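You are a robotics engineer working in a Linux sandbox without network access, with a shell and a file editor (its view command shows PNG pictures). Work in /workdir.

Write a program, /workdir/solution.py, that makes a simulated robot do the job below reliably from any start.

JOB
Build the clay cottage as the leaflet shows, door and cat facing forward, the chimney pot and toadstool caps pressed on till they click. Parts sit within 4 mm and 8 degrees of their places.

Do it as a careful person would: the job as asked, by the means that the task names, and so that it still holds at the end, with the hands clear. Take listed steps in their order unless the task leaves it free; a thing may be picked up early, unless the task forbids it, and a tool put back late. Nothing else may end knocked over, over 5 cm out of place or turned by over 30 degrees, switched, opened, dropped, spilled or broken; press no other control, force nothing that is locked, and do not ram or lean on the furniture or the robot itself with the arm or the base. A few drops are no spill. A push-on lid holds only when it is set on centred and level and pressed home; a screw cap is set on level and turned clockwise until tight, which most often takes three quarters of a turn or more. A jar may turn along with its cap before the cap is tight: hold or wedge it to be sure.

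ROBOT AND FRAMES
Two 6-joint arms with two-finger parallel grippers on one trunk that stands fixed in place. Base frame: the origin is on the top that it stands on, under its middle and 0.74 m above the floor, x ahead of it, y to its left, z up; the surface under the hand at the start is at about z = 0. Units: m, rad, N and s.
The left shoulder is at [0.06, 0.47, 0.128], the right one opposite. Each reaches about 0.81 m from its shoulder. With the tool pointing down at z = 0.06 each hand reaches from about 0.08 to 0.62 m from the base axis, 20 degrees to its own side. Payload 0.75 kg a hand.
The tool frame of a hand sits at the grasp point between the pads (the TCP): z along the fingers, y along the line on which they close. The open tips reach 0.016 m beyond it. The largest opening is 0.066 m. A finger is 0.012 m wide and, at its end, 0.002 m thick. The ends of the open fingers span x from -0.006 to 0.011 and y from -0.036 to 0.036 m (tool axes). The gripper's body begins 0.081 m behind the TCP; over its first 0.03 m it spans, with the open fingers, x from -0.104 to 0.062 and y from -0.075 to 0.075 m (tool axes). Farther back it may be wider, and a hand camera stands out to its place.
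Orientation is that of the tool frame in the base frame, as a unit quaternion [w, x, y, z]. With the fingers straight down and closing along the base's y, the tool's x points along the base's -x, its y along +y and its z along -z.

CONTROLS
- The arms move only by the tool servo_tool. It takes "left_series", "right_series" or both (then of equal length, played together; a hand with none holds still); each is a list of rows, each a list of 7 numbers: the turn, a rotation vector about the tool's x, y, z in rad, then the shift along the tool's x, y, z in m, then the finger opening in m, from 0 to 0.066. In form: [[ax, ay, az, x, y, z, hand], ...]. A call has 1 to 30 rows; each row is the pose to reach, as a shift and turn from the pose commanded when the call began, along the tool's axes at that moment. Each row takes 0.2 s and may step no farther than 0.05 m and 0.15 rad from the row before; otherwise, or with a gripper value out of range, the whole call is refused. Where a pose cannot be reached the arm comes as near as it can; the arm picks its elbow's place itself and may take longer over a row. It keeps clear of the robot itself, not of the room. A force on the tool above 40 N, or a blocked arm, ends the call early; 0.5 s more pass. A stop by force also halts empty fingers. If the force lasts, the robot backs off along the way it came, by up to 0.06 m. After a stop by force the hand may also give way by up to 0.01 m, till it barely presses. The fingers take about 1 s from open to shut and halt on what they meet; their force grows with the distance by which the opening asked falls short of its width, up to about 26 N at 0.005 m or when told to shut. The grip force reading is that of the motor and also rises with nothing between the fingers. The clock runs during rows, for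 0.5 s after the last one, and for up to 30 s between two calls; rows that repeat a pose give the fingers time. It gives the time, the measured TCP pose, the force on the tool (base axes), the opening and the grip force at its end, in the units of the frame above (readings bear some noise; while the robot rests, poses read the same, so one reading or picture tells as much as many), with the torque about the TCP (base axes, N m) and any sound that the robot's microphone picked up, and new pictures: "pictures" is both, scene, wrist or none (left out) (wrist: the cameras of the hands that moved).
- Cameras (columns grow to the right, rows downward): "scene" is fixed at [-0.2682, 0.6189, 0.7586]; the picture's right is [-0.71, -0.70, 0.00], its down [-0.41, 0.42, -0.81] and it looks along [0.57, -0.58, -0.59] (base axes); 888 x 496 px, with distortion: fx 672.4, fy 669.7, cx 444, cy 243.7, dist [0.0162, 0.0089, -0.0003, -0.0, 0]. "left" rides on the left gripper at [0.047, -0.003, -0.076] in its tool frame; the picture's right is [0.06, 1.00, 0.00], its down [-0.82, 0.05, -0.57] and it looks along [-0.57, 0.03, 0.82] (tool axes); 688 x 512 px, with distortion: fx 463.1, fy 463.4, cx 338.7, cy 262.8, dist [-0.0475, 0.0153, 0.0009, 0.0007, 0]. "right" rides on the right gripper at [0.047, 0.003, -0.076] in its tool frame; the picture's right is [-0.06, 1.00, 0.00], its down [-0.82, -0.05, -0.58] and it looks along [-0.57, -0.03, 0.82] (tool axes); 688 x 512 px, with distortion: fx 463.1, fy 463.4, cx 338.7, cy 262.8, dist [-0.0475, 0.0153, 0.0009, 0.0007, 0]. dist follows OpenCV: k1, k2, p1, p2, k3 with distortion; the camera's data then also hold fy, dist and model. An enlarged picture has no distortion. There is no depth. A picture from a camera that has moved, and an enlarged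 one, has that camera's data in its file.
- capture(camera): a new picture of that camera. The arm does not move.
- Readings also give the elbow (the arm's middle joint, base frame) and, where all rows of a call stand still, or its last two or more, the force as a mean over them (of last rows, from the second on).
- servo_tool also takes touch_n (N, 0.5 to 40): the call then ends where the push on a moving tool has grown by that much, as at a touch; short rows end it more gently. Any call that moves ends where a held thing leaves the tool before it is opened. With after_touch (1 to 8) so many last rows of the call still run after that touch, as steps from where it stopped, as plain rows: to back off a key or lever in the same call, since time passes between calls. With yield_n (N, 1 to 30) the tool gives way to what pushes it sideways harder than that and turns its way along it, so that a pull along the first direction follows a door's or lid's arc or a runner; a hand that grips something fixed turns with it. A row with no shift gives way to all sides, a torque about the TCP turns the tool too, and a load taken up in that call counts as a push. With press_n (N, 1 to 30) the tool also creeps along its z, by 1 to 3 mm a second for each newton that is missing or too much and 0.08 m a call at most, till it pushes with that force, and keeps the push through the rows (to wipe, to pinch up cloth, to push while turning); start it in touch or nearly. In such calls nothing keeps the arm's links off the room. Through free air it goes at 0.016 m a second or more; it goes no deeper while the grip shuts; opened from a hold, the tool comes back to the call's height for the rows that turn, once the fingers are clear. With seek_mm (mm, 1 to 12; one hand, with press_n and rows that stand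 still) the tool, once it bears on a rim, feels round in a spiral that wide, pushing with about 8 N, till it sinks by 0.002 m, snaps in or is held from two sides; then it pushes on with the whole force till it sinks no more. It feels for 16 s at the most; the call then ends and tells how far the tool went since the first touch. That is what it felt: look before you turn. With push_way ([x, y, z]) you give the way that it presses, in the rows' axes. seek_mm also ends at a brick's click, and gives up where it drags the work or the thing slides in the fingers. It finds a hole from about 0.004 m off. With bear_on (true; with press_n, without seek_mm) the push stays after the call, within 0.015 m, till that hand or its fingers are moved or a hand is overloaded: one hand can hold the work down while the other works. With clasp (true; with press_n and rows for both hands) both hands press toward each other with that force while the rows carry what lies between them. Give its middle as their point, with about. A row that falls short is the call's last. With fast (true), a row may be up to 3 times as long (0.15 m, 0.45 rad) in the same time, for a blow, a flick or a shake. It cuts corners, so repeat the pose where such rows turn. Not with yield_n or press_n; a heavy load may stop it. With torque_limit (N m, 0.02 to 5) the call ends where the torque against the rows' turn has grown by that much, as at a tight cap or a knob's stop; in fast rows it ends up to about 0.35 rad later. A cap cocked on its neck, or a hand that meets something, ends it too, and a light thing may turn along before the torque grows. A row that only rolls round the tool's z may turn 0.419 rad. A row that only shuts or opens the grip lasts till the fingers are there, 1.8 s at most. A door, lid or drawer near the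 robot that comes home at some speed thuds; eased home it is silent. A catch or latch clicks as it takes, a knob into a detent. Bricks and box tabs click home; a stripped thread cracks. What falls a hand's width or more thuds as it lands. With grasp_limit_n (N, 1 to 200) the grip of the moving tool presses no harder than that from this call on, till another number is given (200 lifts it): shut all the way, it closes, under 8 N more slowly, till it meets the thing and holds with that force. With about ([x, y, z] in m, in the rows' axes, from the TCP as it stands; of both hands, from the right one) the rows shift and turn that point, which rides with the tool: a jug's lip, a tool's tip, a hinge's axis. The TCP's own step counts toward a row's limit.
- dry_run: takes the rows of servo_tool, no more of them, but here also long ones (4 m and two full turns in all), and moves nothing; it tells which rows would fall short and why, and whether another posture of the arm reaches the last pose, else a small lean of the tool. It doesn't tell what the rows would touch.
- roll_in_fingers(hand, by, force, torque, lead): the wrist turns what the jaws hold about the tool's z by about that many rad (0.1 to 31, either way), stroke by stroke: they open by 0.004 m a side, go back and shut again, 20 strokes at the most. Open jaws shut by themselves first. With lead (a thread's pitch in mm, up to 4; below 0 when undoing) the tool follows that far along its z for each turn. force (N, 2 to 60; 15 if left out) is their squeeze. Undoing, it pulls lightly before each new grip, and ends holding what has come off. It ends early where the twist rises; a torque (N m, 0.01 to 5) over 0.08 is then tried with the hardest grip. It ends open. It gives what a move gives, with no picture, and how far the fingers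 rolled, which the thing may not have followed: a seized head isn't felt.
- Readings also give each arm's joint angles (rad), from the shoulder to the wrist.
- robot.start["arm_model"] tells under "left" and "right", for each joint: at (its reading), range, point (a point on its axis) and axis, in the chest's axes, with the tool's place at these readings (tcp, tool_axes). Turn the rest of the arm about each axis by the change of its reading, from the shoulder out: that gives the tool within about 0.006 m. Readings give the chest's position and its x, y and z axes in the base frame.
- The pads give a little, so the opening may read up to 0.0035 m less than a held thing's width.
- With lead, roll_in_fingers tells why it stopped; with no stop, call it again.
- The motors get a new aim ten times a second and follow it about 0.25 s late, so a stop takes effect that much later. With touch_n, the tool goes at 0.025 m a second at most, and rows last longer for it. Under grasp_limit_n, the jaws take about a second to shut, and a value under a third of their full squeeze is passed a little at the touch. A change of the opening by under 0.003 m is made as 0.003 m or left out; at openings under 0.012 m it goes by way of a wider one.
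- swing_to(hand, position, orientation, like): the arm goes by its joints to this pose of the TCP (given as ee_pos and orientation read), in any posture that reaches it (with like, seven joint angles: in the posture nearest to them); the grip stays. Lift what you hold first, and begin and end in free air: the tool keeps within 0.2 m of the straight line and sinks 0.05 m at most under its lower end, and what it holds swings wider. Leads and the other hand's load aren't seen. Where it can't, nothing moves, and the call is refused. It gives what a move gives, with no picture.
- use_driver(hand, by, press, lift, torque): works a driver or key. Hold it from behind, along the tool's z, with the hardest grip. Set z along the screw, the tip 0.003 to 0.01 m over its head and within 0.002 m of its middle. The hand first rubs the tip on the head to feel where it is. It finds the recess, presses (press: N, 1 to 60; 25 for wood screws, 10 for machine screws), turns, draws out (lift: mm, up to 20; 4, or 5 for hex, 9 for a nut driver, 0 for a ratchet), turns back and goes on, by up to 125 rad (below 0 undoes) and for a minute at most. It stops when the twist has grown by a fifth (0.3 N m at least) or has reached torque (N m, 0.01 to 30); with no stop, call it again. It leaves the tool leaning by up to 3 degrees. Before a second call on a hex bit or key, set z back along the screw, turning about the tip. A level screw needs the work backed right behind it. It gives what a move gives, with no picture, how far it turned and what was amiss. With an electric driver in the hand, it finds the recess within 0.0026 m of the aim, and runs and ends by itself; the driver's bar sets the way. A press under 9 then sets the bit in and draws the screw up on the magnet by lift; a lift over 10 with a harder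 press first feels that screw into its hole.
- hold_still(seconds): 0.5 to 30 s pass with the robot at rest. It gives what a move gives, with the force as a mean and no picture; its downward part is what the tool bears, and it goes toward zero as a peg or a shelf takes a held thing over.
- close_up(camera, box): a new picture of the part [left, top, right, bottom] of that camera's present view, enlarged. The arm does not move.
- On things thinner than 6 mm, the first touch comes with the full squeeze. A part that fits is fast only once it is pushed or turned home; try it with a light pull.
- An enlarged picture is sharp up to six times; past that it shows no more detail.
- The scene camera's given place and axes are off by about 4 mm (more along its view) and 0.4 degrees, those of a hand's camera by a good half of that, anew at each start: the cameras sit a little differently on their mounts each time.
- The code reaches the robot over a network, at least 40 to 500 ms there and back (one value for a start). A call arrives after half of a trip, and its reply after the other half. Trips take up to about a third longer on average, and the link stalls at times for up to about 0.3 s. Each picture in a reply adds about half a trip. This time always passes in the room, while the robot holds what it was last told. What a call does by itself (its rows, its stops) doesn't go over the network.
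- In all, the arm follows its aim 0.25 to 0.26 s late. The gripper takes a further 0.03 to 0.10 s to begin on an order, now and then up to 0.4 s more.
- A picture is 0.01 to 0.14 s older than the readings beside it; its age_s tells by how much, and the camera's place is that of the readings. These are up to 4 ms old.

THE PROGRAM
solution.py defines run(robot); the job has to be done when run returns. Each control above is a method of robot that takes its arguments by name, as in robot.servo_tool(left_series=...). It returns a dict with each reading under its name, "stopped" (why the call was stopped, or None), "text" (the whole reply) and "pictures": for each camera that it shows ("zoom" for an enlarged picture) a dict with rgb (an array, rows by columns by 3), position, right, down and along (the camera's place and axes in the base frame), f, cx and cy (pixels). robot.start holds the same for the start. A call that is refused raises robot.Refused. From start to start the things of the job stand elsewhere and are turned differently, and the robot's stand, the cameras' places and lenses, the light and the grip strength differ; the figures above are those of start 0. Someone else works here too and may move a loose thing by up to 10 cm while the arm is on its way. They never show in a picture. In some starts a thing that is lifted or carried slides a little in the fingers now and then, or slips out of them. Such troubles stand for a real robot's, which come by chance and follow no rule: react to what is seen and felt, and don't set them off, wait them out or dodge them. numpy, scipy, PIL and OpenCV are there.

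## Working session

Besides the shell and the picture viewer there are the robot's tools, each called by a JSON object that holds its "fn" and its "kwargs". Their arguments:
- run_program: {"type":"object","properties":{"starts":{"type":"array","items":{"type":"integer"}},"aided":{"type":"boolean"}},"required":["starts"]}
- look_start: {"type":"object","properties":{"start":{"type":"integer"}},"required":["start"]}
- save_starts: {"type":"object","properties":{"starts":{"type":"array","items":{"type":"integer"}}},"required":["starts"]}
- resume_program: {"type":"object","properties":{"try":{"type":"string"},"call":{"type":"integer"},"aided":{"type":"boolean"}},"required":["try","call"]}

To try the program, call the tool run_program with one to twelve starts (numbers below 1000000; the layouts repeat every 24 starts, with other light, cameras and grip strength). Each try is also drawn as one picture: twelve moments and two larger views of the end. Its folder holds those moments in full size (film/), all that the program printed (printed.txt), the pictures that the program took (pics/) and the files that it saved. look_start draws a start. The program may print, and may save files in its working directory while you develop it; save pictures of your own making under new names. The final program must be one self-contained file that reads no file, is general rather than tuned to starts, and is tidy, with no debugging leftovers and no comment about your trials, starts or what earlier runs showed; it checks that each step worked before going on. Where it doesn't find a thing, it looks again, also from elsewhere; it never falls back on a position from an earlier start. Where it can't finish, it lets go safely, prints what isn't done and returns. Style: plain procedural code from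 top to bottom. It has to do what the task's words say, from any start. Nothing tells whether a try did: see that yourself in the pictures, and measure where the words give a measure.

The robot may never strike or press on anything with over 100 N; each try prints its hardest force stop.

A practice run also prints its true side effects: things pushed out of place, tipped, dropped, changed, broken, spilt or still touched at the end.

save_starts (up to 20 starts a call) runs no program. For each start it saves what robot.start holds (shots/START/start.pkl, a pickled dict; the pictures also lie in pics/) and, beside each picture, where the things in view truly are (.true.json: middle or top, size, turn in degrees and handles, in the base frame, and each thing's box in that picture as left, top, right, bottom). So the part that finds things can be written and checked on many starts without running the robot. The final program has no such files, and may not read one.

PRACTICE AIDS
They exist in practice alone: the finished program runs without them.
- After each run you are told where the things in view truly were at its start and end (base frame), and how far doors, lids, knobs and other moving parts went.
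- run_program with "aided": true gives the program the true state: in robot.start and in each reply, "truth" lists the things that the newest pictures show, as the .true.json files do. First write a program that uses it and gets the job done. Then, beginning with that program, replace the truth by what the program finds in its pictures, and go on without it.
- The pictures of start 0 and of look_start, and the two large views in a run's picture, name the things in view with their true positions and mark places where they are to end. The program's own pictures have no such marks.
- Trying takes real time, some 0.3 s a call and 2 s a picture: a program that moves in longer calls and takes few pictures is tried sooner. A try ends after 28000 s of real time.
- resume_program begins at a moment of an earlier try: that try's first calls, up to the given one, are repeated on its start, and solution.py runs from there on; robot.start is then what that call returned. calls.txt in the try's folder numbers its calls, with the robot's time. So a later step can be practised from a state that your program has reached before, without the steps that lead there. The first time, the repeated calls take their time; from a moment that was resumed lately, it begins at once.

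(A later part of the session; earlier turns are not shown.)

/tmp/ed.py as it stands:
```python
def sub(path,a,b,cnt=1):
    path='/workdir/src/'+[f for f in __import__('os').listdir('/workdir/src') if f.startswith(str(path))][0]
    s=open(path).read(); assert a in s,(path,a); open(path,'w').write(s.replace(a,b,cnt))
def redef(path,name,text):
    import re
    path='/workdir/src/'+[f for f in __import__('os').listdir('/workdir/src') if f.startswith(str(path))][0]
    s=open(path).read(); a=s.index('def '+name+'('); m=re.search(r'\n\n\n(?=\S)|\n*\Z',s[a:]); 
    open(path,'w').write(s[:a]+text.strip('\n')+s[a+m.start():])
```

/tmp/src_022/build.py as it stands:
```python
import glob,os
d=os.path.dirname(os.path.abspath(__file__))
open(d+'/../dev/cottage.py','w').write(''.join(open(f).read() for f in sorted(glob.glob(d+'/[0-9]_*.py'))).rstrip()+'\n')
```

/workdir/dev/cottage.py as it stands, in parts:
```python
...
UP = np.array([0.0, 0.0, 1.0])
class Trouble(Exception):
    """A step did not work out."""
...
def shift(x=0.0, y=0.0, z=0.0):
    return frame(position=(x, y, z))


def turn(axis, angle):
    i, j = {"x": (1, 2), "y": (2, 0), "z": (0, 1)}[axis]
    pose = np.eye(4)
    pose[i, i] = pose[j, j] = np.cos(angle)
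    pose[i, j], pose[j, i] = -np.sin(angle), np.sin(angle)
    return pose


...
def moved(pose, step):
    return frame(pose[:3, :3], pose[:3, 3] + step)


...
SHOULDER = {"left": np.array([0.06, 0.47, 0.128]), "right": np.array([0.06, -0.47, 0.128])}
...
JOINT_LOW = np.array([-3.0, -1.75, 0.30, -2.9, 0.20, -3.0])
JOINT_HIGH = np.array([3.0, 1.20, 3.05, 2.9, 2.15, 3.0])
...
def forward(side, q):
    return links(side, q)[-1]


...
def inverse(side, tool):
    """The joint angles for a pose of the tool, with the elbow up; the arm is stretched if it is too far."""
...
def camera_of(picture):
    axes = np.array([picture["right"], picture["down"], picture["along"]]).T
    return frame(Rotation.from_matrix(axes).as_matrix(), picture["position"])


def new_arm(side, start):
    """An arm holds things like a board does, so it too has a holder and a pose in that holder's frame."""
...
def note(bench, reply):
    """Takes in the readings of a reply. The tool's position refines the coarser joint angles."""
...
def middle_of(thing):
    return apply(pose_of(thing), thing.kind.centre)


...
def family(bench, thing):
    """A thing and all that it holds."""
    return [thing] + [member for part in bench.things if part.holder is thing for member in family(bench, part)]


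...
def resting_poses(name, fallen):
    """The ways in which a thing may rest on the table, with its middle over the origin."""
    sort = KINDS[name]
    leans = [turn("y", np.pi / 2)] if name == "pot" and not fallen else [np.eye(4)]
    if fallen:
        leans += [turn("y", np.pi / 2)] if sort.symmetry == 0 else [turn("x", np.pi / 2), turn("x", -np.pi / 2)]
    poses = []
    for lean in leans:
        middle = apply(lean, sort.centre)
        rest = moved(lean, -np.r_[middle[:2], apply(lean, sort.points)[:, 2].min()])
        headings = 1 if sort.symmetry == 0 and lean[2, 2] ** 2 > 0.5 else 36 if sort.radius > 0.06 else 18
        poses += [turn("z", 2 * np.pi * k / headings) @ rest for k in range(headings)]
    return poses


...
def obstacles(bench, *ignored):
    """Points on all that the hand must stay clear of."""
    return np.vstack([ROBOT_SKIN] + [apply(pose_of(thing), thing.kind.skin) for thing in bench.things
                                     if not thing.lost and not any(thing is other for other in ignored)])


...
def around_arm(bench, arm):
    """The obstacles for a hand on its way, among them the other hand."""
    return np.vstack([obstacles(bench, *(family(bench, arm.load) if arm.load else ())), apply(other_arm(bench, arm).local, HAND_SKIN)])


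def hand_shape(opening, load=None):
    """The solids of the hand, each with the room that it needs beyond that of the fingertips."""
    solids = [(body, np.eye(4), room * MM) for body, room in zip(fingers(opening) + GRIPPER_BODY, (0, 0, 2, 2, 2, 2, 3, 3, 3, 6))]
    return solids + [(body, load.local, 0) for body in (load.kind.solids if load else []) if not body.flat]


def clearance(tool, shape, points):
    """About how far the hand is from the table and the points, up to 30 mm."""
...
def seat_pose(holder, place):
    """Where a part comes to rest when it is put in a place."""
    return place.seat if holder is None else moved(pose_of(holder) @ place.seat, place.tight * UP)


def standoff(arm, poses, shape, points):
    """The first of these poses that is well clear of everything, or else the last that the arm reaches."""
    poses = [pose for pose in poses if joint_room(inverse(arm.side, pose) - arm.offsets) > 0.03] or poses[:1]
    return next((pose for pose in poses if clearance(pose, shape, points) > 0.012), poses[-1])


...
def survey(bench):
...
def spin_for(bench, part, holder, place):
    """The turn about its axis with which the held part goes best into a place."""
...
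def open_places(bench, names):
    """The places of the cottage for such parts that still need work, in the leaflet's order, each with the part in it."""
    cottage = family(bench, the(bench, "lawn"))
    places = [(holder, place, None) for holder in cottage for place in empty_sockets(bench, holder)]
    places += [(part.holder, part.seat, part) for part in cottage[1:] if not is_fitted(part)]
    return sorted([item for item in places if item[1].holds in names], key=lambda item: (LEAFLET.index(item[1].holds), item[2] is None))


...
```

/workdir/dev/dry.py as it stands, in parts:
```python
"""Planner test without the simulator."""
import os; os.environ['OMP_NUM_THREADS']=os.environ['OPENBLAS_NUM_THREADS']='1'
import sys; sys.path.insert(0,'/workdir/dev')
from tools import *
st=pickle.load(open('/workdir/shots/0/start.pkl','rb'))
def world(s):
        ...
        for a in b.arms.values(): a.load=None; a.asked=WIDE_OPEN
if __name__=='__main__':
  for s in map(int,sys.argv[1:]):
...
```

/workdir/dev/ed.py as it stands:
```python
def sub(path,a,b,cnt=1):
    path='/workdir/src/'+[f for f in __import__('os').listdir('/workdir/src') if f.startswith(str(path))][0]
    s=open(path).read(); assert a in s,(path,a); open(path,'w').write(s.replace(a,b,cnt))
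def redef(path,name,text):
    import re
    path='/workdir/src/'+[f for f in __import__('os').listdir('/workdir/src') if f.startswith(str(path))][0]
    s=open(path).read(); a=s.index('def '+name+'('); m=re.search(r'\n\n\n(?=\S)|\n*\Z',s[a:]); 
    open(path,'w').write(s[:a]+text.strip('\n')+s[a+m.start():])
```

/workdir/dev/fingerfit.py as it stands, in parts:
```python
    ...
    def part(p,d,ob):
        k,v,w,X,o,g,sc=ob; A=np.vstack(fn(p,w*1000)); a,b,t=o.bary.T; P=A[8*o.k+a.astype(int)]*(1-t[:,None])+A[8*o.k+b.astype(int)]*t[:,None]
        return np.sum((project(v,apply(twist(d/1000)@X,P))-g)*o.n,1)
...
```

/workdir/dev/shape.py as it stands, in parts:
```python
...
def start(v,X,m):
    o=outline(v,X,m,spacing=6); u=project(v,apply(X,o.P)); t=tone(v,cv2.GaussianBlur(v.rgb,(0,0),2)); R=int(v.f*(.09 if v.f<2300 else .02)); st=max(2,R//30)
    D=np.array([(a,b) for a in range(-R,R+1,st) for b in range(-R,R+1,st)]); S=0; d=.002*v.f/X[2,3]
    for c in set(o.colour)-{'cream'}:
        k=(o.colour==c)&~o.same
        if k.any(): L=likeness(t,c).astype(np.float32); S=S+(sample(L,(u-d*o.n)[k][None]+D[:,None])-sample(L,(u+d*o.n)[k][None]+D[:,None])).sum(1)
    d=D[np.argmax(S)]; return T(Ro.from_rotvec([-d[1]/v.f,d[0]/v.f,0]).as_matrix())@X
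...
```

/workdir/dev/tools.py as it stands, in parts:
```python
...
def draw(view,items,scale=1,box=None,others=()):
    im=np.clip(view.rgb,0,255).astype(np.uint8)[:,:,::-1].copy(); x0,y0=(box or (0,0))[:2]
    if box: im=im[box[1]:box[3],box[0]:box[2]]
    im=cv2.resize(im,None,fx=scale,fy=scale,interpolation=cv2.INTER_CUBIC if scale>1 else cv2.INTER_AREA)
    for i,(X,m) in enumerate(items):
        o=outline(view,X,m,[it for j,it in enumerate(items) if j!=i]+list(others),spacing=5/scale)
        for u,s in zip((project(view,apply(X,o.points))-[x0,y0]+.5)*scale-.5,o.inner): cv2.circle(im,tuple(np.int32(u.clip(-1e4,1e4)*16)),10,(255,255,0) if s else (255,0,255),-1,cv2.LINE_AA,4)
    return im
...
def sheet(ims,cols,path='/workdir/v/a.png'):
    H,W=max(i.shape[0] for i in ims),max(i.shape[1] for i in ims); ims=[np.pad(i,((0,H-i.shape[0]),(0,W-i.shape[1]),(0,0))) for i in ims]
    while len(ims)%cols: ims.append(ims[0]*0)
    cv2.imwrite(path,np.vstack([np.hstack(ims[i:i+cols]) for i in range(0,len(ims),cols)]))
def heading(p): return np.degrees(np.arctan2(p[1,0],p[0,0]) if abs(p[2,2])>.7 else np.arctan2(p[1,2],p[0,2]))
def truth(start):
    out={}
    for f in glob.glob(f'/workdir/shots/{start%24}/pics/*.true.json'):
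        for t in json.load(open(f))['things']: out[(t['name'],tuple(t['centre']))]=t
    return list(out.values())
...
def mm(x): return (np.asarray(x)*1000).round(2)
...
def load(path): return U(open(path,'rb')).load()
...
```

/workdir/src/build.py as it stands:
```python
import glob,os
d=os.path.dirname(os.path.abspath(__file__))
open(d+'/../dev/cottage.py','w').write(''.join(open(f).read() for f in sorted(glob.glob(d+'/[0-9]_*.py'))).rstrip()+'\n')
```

```bash
cd /workdir; grep -n "BRING\|TROUBLE\| plan \|  put\|  pick" runs/023_start13/log.txt | tail -60 | cut -c1-160; ls runs/023_start13/st | sort -n | tail -40 | tr '\n' ' '
```

```text
859:BRING ['stem'] #657
860: plan stem left cost 2.8 grip 29.0 to lawn [60. 50.  5.] cpu 0.1
861:  put stem #657 t=1201
862: TROUBLE #657 there is no free way for the left hand
863:BRING ['stem'] #657
864: plan stem left cost 1.1 grip 29.0 to None [100.   0.   0.] cpu 12.2
865:  put stem #657 t=1201
880:BRING ['stem'] #670
881: plan stem left cost 5.1 grip 30.0 to lawn [60. 50.  5.] cpu 6.1
882:  pick stem #670 t=1239
892:  put stem #680 t=1260
893: TROUBLE #680 there is no free way for the left hand
895:BRING ['stem'] #681
896: plan stem left cost 2.5 grip 30.0 to lawn [60. 50.  5.] cpu 0.2
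897:  put stem #681 t=1263
898: TROUBLE #681 there is no free way for the left hand
900:BRING ['stem'] #682
901: plan stem left cost 2.5 grip 30.0 to lawn [60. 50.  5.] cpu 0.1
902:  put stem #682 t=1266
903: TROUBLE #682 there is no free way for the left hand
905:BRING ['stem'] #683
906: plan stem left cost 2.5 grip 30.0 to lawn [60. 50.  5.] cpu 0.1
907:  put stem #683 t=1270
908: TROUBLE #683 there is no free way for the left hand
909:BRING ['stem'] #683
910: plan stem left cost 1.0 grip 30.0 to None [100.   0.   0.] cpu 12.3
911:  put stem #683 t=1270
926:BRING ['stem'] #696
927: plan stem left cost 5.1 grip 30.0 to lawn [60. 50.  5.] cpu 6.1
928:  pick stem #696 t=1304
942:  put stem #710 t=1330
943: TROUBLE #710 there is no free way for the left hand
945:BRING ['stem'] #711
946: plan stem left cost 2.4 grip 30.0 to lawn [60. 50.  5.] cpu 0.2
947:  put stem #711 t=1334
948: TROUBLE #711 there is no free way for the left hand
950:BRING ['stem'] #712
951: plan stem left cost 2.4 grip 30.0 to lawn [60. 50.  5.] cpu 0.2
952:  put stem #712 t=1337
953: TROUBLE #712 there is no free way for the left hand
955:BRING ['stem'] #713
956: plan stem left cost 2.4 grip 30.0 to lawn [60. 50.  5.] cpu 0.1
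957:  put stem #713 t=1341
958: TROUBLE #713 there is no free way for the left hand
959:BRING ['stem'] #713
960: plan stem left cost 1.0 grip 30.0 to None [100.   0.   0.] cpu 12.1
961:  put stem #713 t=1341
964: TROUBLE #715 the stem may have slid in the fingers
966:BRING ['stem'] #716
971: plan stem left cost 2.8 grip 29.0 to lawn [60. 50.  5.] cpu 0.2
972:  put stem #721 t=1369
973: TROUBLE #721 there is no free way for the left hand
974:BRING ['stem'] #721
975: plan stem left cost 1.1 grip 29.0 to None [100.   0.   0.] cpu 12.8
976:  put stem #721 t=1369
991:BRING ['stem'] #734
992: plan stem left cost 5.1 grip 30.0 to lawn [60. 50.  5.] cpu 6.4
993:  pick stem #734 t=1404
1003: TROUBLE #744 the stem may have slid in the fingers
1007:  put stem #745 t=1427
87.pkl 115.pkl 145.pkl 179.pkl 214.pkl 255.pkl 286.pkl 298.pkl 338.pkl 367.pkl 401.pkl 431.pkl 470.pkl 499.pkl 521.pkl 552.pkl 553.pkl 564.pkl 565.pkl 566.pkl 580.pkl 592.pkl 597.pkl 612.pkl 623.pkl 628.pkl 641.pkl 652.pkl 657.pkl 670.pkl 681.pkl 682.pkl 683.pkl 696.pkl 711.pkl 712.pkl 713.pkl 716.pkl 721.pkl 734.pkl 
```

```bash
cd /workdir; sed -n '545,605p' runs/023_start13/calls.txt | cut -c1-260
```

```text
545 926.9 s servo_tool
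546 928.6 s servo_tool
547 930.1 s servo_tool
548 931.2 s servo_tool
549 932.9 s servo_tool
550 934.5 s servo_tool
551 936.0 s servo_tool
552 936.9 s servo_tool
553 946.3 s servo_tool
554 957.0 s swing_to
555 958.0 s servo_tool
556 959.6 s servo_tool
557 961.0 s servo_tool
558 962.7 s servo_tool
559 964.6 s servo_tool
560 965.8 s servo_tool
561 967.3 s servo_tool
562 968.8 s servo_tool
563 969.7 s servo_tool
564 973.6 s servo_tool
565 978.2 s servo_tool
566 982.8 s servo_tool
567 1001.5 s swing_to
568 1002.8 s swing_to
569 1003.7 s servo_tool
570 1005.4 s servo_tool
571 1007.4 s servo_tool
572 1008.3 s servo_tool
573 1010.2 s servo_tool
574 1011.9 s servo_tool
575 1013.6 s servo_tool
576 1014.8 s servo_tool
577 1016.7 s servo_tool
578 1018.2 s servo_tool
579 1019.5 s servo_tool
580 1020.4 s servo_tool
581 1029.5 s swing_to
582 1031.8 s swing_to
583 1032.7 s servo_tool
584 1034.2 s servo_tool
585 1035.5 s servo_tool
586 1037.3 s servo_tool
587 1039.2 s servo_tool
588 1040.5 s servo_tool
589 1042.0 s servo_tool
590 1043.6 s servo_tool
591 1044.5 s servo_tool
592 1047.0 s servo_tool
593 1049.1 s swing_to
594 1051.5 s swing_to
595 1052.4 s servo_tool
596 1053.5 s servo_tool
597 1056.6 s swing_to
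598 1075.8 s swing_to
599 1076.8 s servo_tool
600 1078.5 s servo_tool
601 1080.0 s servo_tool
602 1081.5 s servo_tool
603 1083.2 s servo_tool
604 1084.2 s servo_tool
605 1086.0 s servo_tool
```

```bash
cd /workdir; cat > /tmp/t.py <<'E'
import sys; sys.path.insert(0,'/workdir/dev')
from tools import *
arms,things=load('/workdir/runs/023_start13/st/681.pkl')
b=Record(arms=arms,things=things,clicks=0,robot=Record(Refused=KeyError))
for t in things:
    if t.holder is None: print(t.name,mm(middle_of(t)),round(heading(t.local)))
arm=arms['left']; part=arm.load
h,place,_=open_places(b,['stem'])[0]
spin=spin_for(b,part,h,place)
over=lambda height: moved(seat_pose(h, place) @ spin, (place.depth + height) * UP) @ inv(part.local)
hovers = [over(height) for height in np.arange(0.04, 0.1, 0.01)]
goal=standoff(arm, hovers, hand_shape(arm.opening, part), obstacles(b, *family(b, part)))
shape, points = hand_shape(arm.asked if not arm.load else arm.opening, arm.load), around_arm(b, arm)
print('from',mm(arm.local[:3,3]),inverse('left',arm.local),'to',mm(goal[:3,3]),inverse('left',goal))
ends = [inverse(arm.side, pose) for pose in (arm.local, goal)]
print([clearance(pose, shape, points) for pose in (arm.local, goal)])
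ways = [[]]
for height in (0.10, 0.13, 0.16, 0.19, 0.22, 0.26, 0.30):
    raised = [inverse(arm.side, moved(pose, (height - pose[2, 3]) * UP)) for pose in (arm.local, goal) if pose[2, 3] < height - 0.01]
    ways.append([np.clip(q, JOINT_LOW + 0.06, JOINT_HIGH - 0.06) for q in raised])
ways += [way[:1] + [np.array([(ends[0][0] + ends[1][0]) / 2, -0.35, 1.75, 0, 1.7, (ends[0][5] + ends[1][5]) / 2])] + way[1:] for way in ways[3:]]
for way in ways:
    legs = list(zip([ends[0]] + way, way + [ends[1]]))
    print([ (np.array([clearance(forward('left',a+(bb-a)*p),shape,points) for p in np.linspace(0,1,12)])*1e3).round().astype(int).tolist() for a,bb in legs])
E
python3 /tmp/t.py
```

```text
lawn [ 360.71 -160.53    7.8 ] 43
rack [260.91  89.69   7.67] 0
stand [ 264.97 -391.73    7.42] 0
leaflet [679.1   -0.72 132.33] -105
cap [ 197.13 -468.07    8.6 ] 12
cap [ 153.   -333.99    8.6 ] -3
cat [ 289.53 -518.58   27.  ] -111
from [108.03   8.15 109.68] [-1.25  0.33  1.61 -0.57  1.15 -1.56] to [370.57 -70.75  90.96] [-0.95  0.73  0.99 -0.36  1.01 -2.36]
[0.03, np.float64(0.01370707214896329)]
[[30, 30, 30, 30, 30, 30, 30, 30, 27, 13, 9, 14]]
[[30, 30, 30, 30, 30, 30, 30, 30, 27, 13, 9, 14]]
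[[30, 30, 30, 30, 30, 30, 30, 30, 30, 30, 30, 30], [30, 30, 30, 30, 30, 30, 30, 30, 30, 22, 18, 7], [7, 7, 7, 8, 8, 8, 11, 11, 11, 12, 12, 14]]
[[30, 30, 30, 30, 30, 30, 30, 30, 30, 30, 30, 30], [30, 30, 30, 30, 30, 30, 30, 30, 30, 28, 22, 5], [5, 4, 4, 5, 4, 6, 7, 8, 10, 11, 12, 14]]
[[30, 30, 30, 30, 30, 30, 30, 30, 30, 30, 30, 30], [30, 30, 30, 30, 30, 30, 30, 30, 30, 30, 24, 5], [5, 4, 4, 3, 3, 3, 4, 5, 7, 9, 12, 14]]
[[30, 30, 30, 30, 30, 30, 30, 30, 30, 30, 30, 30], [30, 30, 30, 30, 30, 30, 30, 30, 30, 30, 23, 5], [5, 3, 2, 1, 0, 0, 0, 2, 4, 8, 10, 14]]
[[30, 30, 30, 30, 30, 30, 30, 30, 30, 30, 30, 30], [30, 30, 30, 30, 30, 30, 30, 30, 30, 30, 30, 11], [11, 9, 6, 4, 2, 2, 3, 3, 5, 8, 11, 14]]
[[30, 30, 30, 30, 30, 30, 30, 30, 30, 30, 30, 30], [30, 30, 30, 30, 30, 30, 30, 30, 30, 30, 30, 23], [23, 19, 15, 11, 8, 6, 4, 4, 5, 7, 11, 14]]
[[30, 30, 30, 30, 30, 30, 30, 30, 30, 30, 30, 30], [30, 30, 30, 30, 30, 30, 30, 30, 30, 30, 30, 30], [30, 30, 30, 30, 30, 30, 30, 30, 30, 30, 23, 5], [5, 4, 4, 5, 4, 6, 7, 8, 10, 11, 12, 14]]
[[30, 30, 30, 30, 30, 30, 30, 30, 30, 30, 30, 30], [30, 30, 30, 30, 30, 30, 30, 30, 30, 30, 30, 30], [30, 30, 30, 30, 30, 30, 30, 30, 30, 30, 22, 5], [5, 4, 4, 3, 3, 3, 4, 5, 7, 9, 12, 14]]
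[[30, 30, 30, 30, 30, 30, 30, 30, 30, 30, 30, 30], [30, 30, 30, 30, 30, 30, 30, 30, 30, 30, 30, 30], [30, 30, 30, 30, 30, 30, 30, 30, 30, 30, 20, 5], [5, 3, 2, 1, 0, 0, 0, 2, 4, 8, 10, 14]]
[[30, 30, 30, 30, 30, 30, 30, 30, 30, 30, 30, 30], [30, 30, 30, 30, 30, 30, 30, 30, 30, 30, 30, 30], [30, 30, 30, 30, 30, 30, 30, 30, 30, 30, 28, 11], [11, 9, 6, 4, 2, 2, 3, 3, 5, 8, 11, 14]]
[[30, 30, 30, 30, 30, 30, 30, 30, 30, 30, 30, 30], [30, 30, 30, 30, 30, 30, 30, 30, 30, 30, 30, 30], [30, 30, 30, 30, 30, 30, 30, 30, 30, 30, 30, 23], [23, 19, 15, 11, 8, 6, 4, 4, 5, 7, 11, 14]]
```

```bash
cd /workdir; grep -h "^survey" runs/023_start*/log.txt | sed 's/.*\((.leaflet[^)]*)\).*/\1/' ; ls -d runs/023*; python3 - <<'E'
import sys; sys.path.insert(0,'/workdir/dev')
from tools import *
for s in range(24):
    T=truth(s); d=[t for t in T if t['name']=='blue door wall']; l=[t for t in T if 'leaf' in t['name']]
    print(s,[t['centre'] for t in d][:1],[(t['centre'],t.get('yaw'),t.get('size')) for t in l][:1])
E
ls shots/13/pics; cat shots/13/pics/*scene*.true.json | head -c 1500
```

```text
('leaflet', [561.0, -162.0], 0)
('leaflet', [679.0, -1.0], -105)
('leaflet', [561.0, -107.0], -3)
('leaflet', [583.0, -58.0], -7)
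('leaflet', [607.0, -115.0], -1)
('leaflet', [543.0, -101.0], -1)
('leaflet', [554.0, -208.0], 0)
('leaflet', [416.0, -74.0], -178)
runs/023_start12
runs/023_start13
runs/023_start29
runs/023_start3
runs/023_start31
runs/023_start6
runs/023_start8
runs/023_start9
0 [[0.215, 0.004, 0.039]] []
1 [[0.215, 0.054, 0.039]] []
2 [[0.215, 0.054, 0.039]] []
3 [[0.265, 0.054, 0.039]] []
4 [[0.215, 0.054, 0.039]] []
5 [[0.215, 0.054, 0.039]] []
6 [[0.215, 0.054, 0.039]] []
7 [[0.265, 0.054, 0.039]] []
8 [[0.215, -0.046, 0.039]] []
9 [[0.215, 0.054, 0.039]] []
10 [[0.215, 0.054, 0.039]] []
11 [[0.215, 0.054, 0.039]] []
12 [[0.215, 0.004, 0.039]] []
13 [[0.265, 0.004, 0.039]] []
14 [[0.215, 0.054, 0.039]] []
15 [[0.215, 0.054, 0.039]] []
16 [[0.265, 0.004, 0.039]] []
17 [[0.265, 0.004, 0.039]] []
18 [[0.265, 0.004, 0.039]] []
19 [[0.215, 0.054, 0.039]] []
20 [[0.215, 0.004, 0.039]] []
21 [[0.265, 0.004, 0.039]] []
22 [[0.215, 0.054, 0.039]] []
23 [[0.215, 0.054, 0.039]] []
000_left.json
000_left.png
000_left.true.json
000_right.json
000_right.png
000_right.true.json
000_scene.json
000_scene.png
000_scene.true.json
{"time_s": 0.0, "things": [{"name": "cottage lawn", "centre": [0.365, -0.159, 0.008], "size": [0.196, 0.152, 0.016], "yaw": 43.0, "tilt": 0, "foot_top_z": [0.0, 0.016], "box": [467, 252, 559, 297]}, {"name": "battery tea light", "centre": [0.385, 0.146, 0.018], "size": [0.038, 0.038, 0.036], "yaw": 100.0, "tilt": 0, "foot_top_z": [0.0, 0.036], "box": [396, 315, 412, 336]}, {"name": "blue door wall", "centre": [0.265, 0.004, 0.039], "size": [0.052, 0.008, 0.068], "yaw": 0.0, "tilt": 0, "foot_top_z": [0.005, 0.073], "box": [486, 291, 508, 327]}, {"name": "window wall", "centre": [0.265, 0.039, 0.039], "size": [0.052, 0.006, 0.068], "yaw": 0.0, "tilt": 0, "foot_top_z": [0.005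, 0.073], "box": [474, 298, 495, 334]}, {"name": "window wall", "centre": [0.265, 0.073, 0.039], "size": [0.052, 0.006, 0.068], "yaw": 0.0, "tilt": 0, "foot_top_z": [0.005, 0.073], "box": [462, 305, 483, 342]}, {"name": "window wall", "centre": [0.265, 0.107, 0.039], "size": [0.052, 0.006, 0.068], "yaw": 0.0, "tilt": 0, "foot_top_z": [0.005, 0.073], "box": [449, 312, 471, 350]}, {"name": "corner log", "centre": [0.246, -0.346, 0.039], "size": [0.014, 0.014, 0.068], "yaw": -90.0, "tilt": 0, "foot_top_z": [0.005, 0.073], "box": [601, 237, 611, 262]}, {"name": "corner log", "centre": [0.246, -0.39, 0.039], "size": [0.014, 0.014, 0.068], "yaw": -90.0, "tilt": 0, "foot_top_z": [0.005, 0.073], "box": [611, 231, 621, 254]}, {"name": "corner log", "centre": [0.294, -0.346, 0.039], "size": [0.014, 0.014, 0.068], "yaw
```

```bash
cd /workdir; python3 - <<'E'
import sys; sys.path.insert(0,'/workdir/dev')
from tools import *
sheet([cv2.imread(glob.glob(f'/workdir/shots/{s}/pics/*scene*.png')[0]) for s in (13,9,3,16)],2)
E
```

```text
(no output)
```

View /workdir/v/a.png

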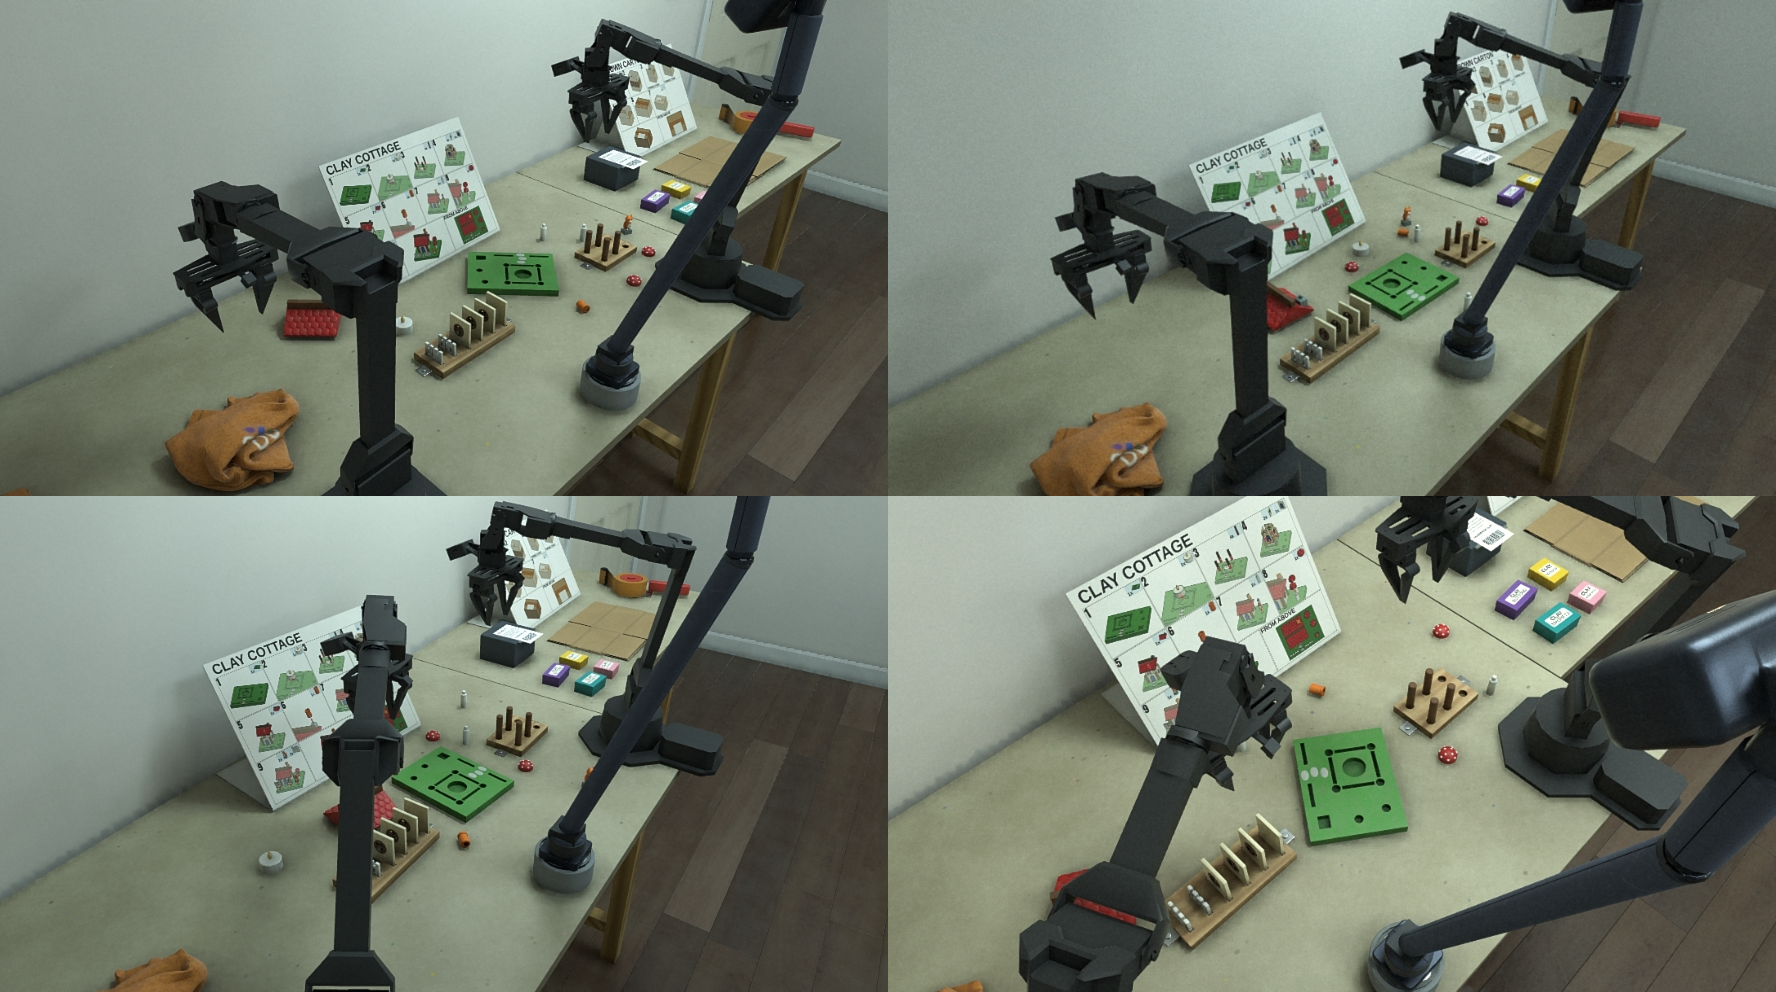

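```bash
cd /workdir; ls runs/023_start13 runs/023_start13/pics | head -50; cat runs/023_start13/pics/$(ls runs/023_start13/pics | grep json | sed -n 5p); ls runs | tr '\n' ' '; python3 - <<'E'
import pickle
c=pickle.load(open('/workdir/runs/023_start13/calls.pkl','rb'))
print(c[0]); print(c[1][0],c[1][1])
E
```

```text
runs/023_start13:
calls.pkl
calls.txt
film
film.png
log.txt
ov
pics
printed.txt
solution.py
st

runs/023_start13/pics:
000_left.json
000_left.png
000_right.json
000_right.png
000_scene.json
000_scene.png
002_left.json
002_left.png
004_left.json
004_left.png
007_left.json
007_left.png
009_left.json
009_left.png
012_left.json
012_left.png
016_right.json
016_right.png
018_right.json
018_right.png
021_right.json
021_right.png
023_right.json
023_right.png
026_right.json
026_right.png
028_right.json
028_right.png
031_right.json
031_right.png
033_right.json
033_right.png
036_right.json
036_right.png
040_left.json
040_left.png
052_left.json
{"position": [0.2786, 0.1282, 0.3207], "right": [0.6673, 0.7448, 0.0013], "down": [0.6099, -0.5474, 0.5731], "along": [0.4276, -0.3815, -0.8195], "f": 463.1, "cx": 338.7, "cy": 262.8, "fy": 463.4, "dist": [-0.0475, 0.0153, 0.0009, 0.0007, 0], "model": "radial", "age_s": 0.03}002_start1 004_start0 005_start0 006_start0 007_start0 008_start0 009_start10 009_start2 009_start7 010_start0 010_start1 010_start2 011_start0 012_start0 012_start11 012_start16 012_start3 012_start5 012_start7 013_start0 014_start0 015_start0 015_start3 016_start3 017_start3 018_start0 018_start1 018_start2 018_start4 018_start5 018_start7 019_start2 020_start2 021_start2 022_start0 022_start1 022_start2 022_start4 022_start5 022_start7 023_start12 023_start13 023_start29 023_start3 023_start31 023_start6 023_start8 023_start9 ('swing_to', {'hand': 'left',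 'position': [0.33710407795821795, 0.22774664255585084, 0.2590625750901937], 'orientation': [-0.03790927552720856, 0.08649750906048914, 0.9955301589782963, -0.0008776787457201172], 'like': [0.6941474938552539, 0.0765013035835461, 0.0, 1.3752912216451774, 0.04543685956565343, 1.750925439379396, 0.5275858744346424]}, {'stopped': None, 'text': 'clock: 1.7\nleft_ee_pos: [0.3366, 0.2297, 0.2527]\nleft_orientation: [-0.045, 0.085, 0.995, 0.005]\nleft_wrist_force: [-4.1, 3.4, -3.6]\nleft_moment: [-0.05, -0.07, 0.01]\nleft_grip_width: 0.066\nleft_gripper_force: 0.0\nleft_joint angles: [0.691, 0.082, 0.0, 1.391, 0.045, 1.749, 0.529]\nleft_elbow: [0.1239, 0.4171, 0.4219]\nright_ee_pos: [0.2842, -0.3067, 0.33]\nright_orientation: [-0.005, -0.001, 1.0, -0.003]\nright_wrist_force: [1.7, 1.7, 1.7]\nright_moment: [-0.08, 0.1, -0.03]\nright_grip_width: 0.066\nright_gripper_force: 0.0\nright_joint angles: [0.628, -0.209, 0.0, 1.456, 0.0, 1.911, 0.627]\nright_elbow: [0.057, -0.472, 0.4339]\nchest position: [0.0, 0.0001, 0.1278]\nchest axes: [[1.0, 0.0, 0.0], [0.0, 1.0, 0.0], [0.0, 0.0, 1.0]]', 'clock': 1.7, 'left_ee_pos': [0.3366, 0.2297, 0.2527], 'left_orientation': [-0.045, 0.085, 0.995, 0.005], 'left_wrist_force': [-4.1, 3.4, -3.6], 'left_moment': [-0.05, -0.07, 0.01], 'left_grip_width': 0.066, 'left_gripper_force': 0.0, 'left_joint angles': [0.691, 0.082, 0.0, 1.391, 0.045, 1.749, 0.529], 'left_elbow': [0.1239, 0.4171, 0.4219], 'right_ee_pos': [0.2842, -0.3067, 0.33], 'right_orientation': [-0.005, -0.001, 1.0, -0.003], 'right_wrist_force': [1.7, 1.7, 1.7], 'right_moment': [-0.08, 0.1, -0.03], 'right_grip_width': 0.066, 'right_gripper_force': 0.0, 'right_joint angles': [0.628, -0.209, 0.0, 1.456, 0.0, 1.911, 0.627], 'right_elbow': [0.057, -0.472, 0.4339], 'chest position': [0.0, 0.0001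, 0.1278], 'chest axes': [[1.0, 0.0, 0.0], [0.0, 1.0, 0.0], [0.0, 0.0, 1.0]]})
servo_tool {'left_series': [[-4.610549236450013e-19, -4.2214432993502005e-18, 4.004704524533668e-18, 5.551115123125783e-17, 1.1102230246251565e-16, -5.551115123125783e-17, 0.066]], 'pictures': 'wrist'}
```

```bash
cd /workdir; cat > dev/surv.py <<'E'
"""Replays the survey of recorded runs: python3 dev/surv.py RUN_startS ..."""
import os; os.environ['OMP_NUM_THREADS']=os.environ['OPENBLAS_NUM_THREADS']='1'
import sys; sys.path.insert(0,'/workdir/dev')
from tools import *
cv2.setNumThreads(1)
def pic(path):
    p=json.load(open(path[:-4]+'.json')); p['rgb']=cv2.imread(path)[:,:,::-1].copy(); return p
class Replay:
    Refused=KeyError
    def __init__(s,run):
        s.d='/workdir/runs/'+run; s.calls=pickle.load(open(s.d+'/calls.pkl','rb')); s.k=0
        s.pics=sorted(glob.glob(s.d+'/pics/*.png'),key=lambda f:int(os.path.basename(f).split('_')[0]))[3:]
        s.start=dict(pickle.load(open('/workdir/shots/%d/start.pkl'%(int(run.split('start')[1])%24),'rb')))
        s.start['pictures']={k:pic(s.d+'/pics/000_%s.png'%k) for k in('left','right','scene')}
        st=s.start
        for side in ('left','right'):   # the readings at the start, from the picture's pose and the first mount
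            pass
    def __getattr__(s,n):
        def g(**k):
            name,_,r=s.calls[s.k]; s.k+=1
            if name!=n or s.k>30: raise Trouble('replay ends')
            r=dict(r)
            if k.get('pictures'): f=s.pics.pop(0); r['pictures']={f.split('_')[-1][:-4]:pic(f)}
            return r
        return g
def replay(run):
    R=Replay(run); arms,_=load(sorted(glob.glob(R.d+'/st/*.pkl'),key=lambda f:int(os.path.basename(f)[:-4]))[0])
    b=Record(robot=R,arms={s:new_arm(s,R.start) for s in SHOULDER},things=[],clicks=0)
    for s,a in b.arms.items():
        ref=pickle.load(open('/workdir/shots/0/start.pkl','rb')); a.mount=new_arm(s,ref).mount
    note(b,R.start)
    try: C.survey(b)
    except Trouble as e: print(e)
    return b
if __name__=='__main__':
    for run in sys.argv[1:]:
        t0=time.time(); b=replay(run)
        print(run,'%.0fs'%(time.time()-t0),[(t.name,mm(middle_of(t))[:2].round().tolist(),round(heading(t.local))) for t in b.things if t.holder is None],flush=True)
E
python3 dev/surv.py 023_start13; grep ^survey runs/023_start13/log.txt
```

```text
023_start13 15s [('lawn', [361.0, -161.0], 43), ('rack', [262.0, 89.0], 0), ('stand', [266.0, -392.0], 0), ('roof', [523.0, 260.0], -135), ('leaflet', [439.0, -87.0], -179), ('cap', [197.0, -468.0], 12), ('cap', [153.0, -334.0], 7), ('cat', [290.0, -519.0], -111), ('pot', [172.0, -170.0], 159), ('light', [382.0, 145.0], -2), ('stem', [412.0, -339.0], -2), ('stem', [343.0, -408.0], -12)]
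survey [('lawn', [361.0, -161.0], 43), ('rack', [262.0, 89.0], 0), ('stand', [266.0, -392.0], 0), ('roof', [524.0, 260.0], -135), ('leaflet', [679.0, -1.0], -105), ('cap', [197.0, -468.0], 12), ('cap', [153.0, -334.0], -3), ('cat', [290.0, -519.0], -111), ('pot', [172.0, -170.0], 159), ('light', [382.0, 145.0], -1), ('stem', [412.0, -340.0], -12), ('stem', [343.0, -408.0], -11)]
```

```bash
cd /workdir; python3 - <<'E'
import sys; sys.path.insert(0,'/workdir/dev')
from ed import *
sub(5,"""        poses += [turn("z", 2 * np.pi * k / headings) @ rest for k in range(headings)]
""","""        poses += [turn("z", 2 * np.pi * k / headings) @ rest for k in (range(-2, 3) if name == "leaflet" else range(headings))]
""")
E
python3 src/build.py; (python3 dev/surv.py 023_start13 023_start9 023_start3 023_start6 023_start8 023_start12 023_start29 023_start31 > /tmp/a.txt & python3 dev/surv.py 022_start0 022_start1 022_start2 022_start4 022_start5 022_start7  > /tmp/b.txt; wait); cat /tmp/a.txt /tmp/b.txt | sed 's/\[.*\((.leaflet[^)]*)\).*/\1/'
```

```text
023_start13 16s ('leaflet', [587.0, -83.0], 1)
023_start9 24s ('leaflet', [562.0, -75.0], 2)
023_start3 18s ('leaflet', [583.0, -58.0], -7)
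023_start6 25s ('leaflet', [543.0, -101.0], -1)
replay ends
023_start8 20s ('leaflet', [554.0, -208.0], 0)
023_start12 16s ('leaflet', [561.0, -162.0], 0)
023_start29 30s ('leaflet', [561.0, -107.0], -3)
023_start31 27s ('leaflet', [607.0, -115.0], -1)
022_start0 41s ('leaflet', [547.0, -151.0], 0)
022_start1 25s ('leaflet', [564.0, -108.0], 1)
022_start2 20s ('leaflet', [552.0, -91.0], 1)
022_start4 23s ('leaflet', [539.0, -101.0], -5)
022_start5 27s ('leaflet', [562.0, -109.0], -3)
022_start7 27s ('leaflet', [606.0, -113.0], -1)
```

```bash
cd /workdir; cat /tmp/a.txt | grep -A1 "replay ends"; cat > /tmp/t.py <<'E'
import sys; sys.path.insert(0,'/workdir/dev')
from surv import *
ims=[]
for run,x,y,h in (('023_start13',587,-83,1),('023_start9',562,-75,2),('023_start3',583,-58,-7),('023_start6',543,-101,-1),('022_start2',552,-91,1),('022_start4',539,-101,-5)):
    p=pic('/workdir/runs/'+run+'/pics/000_scene.png'); cam=camera_of(p)
    pose=shift(x*MM,y*MM)@turn('z',h*DEG)@shift(*(-KINDS['leaflet'].centre*[1,1,0]))
    v=Record(rgb=p['rgb'].astype(np.float32),focal=p['f'],centre=np.array([p['cx'],p['cy']]),free=np.ones(p['rgb'].shape[:2],np.float32))
    ims.append(draw(v,[(inv(cam)@pose,KINDS['leaflet'].solids)],1.3,(150,20,650,380)))
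sheet(ims,3)
E
python3 /tmp/t.py
```

```text
replay ends
023_start8 20s [('lawn', [357.0, -223.0], -105), ('rack', [213.0, 41.0], 0), ('stand', [218.0, -439.0], 0), ('roof', [346.0, 22.0], -58), ('leaflet', [554.0, -208.0], 0), ('cap', [144.0, -573.0], -2), ('cat', [128.0, -236.0], 128), ('pot', [335.0, -442.0], 32), ('light', [331.0, 142.0], 1), ('stem', [185.0, -268.0], 5), ('stem', [299.0, -367.0], -2)]
```

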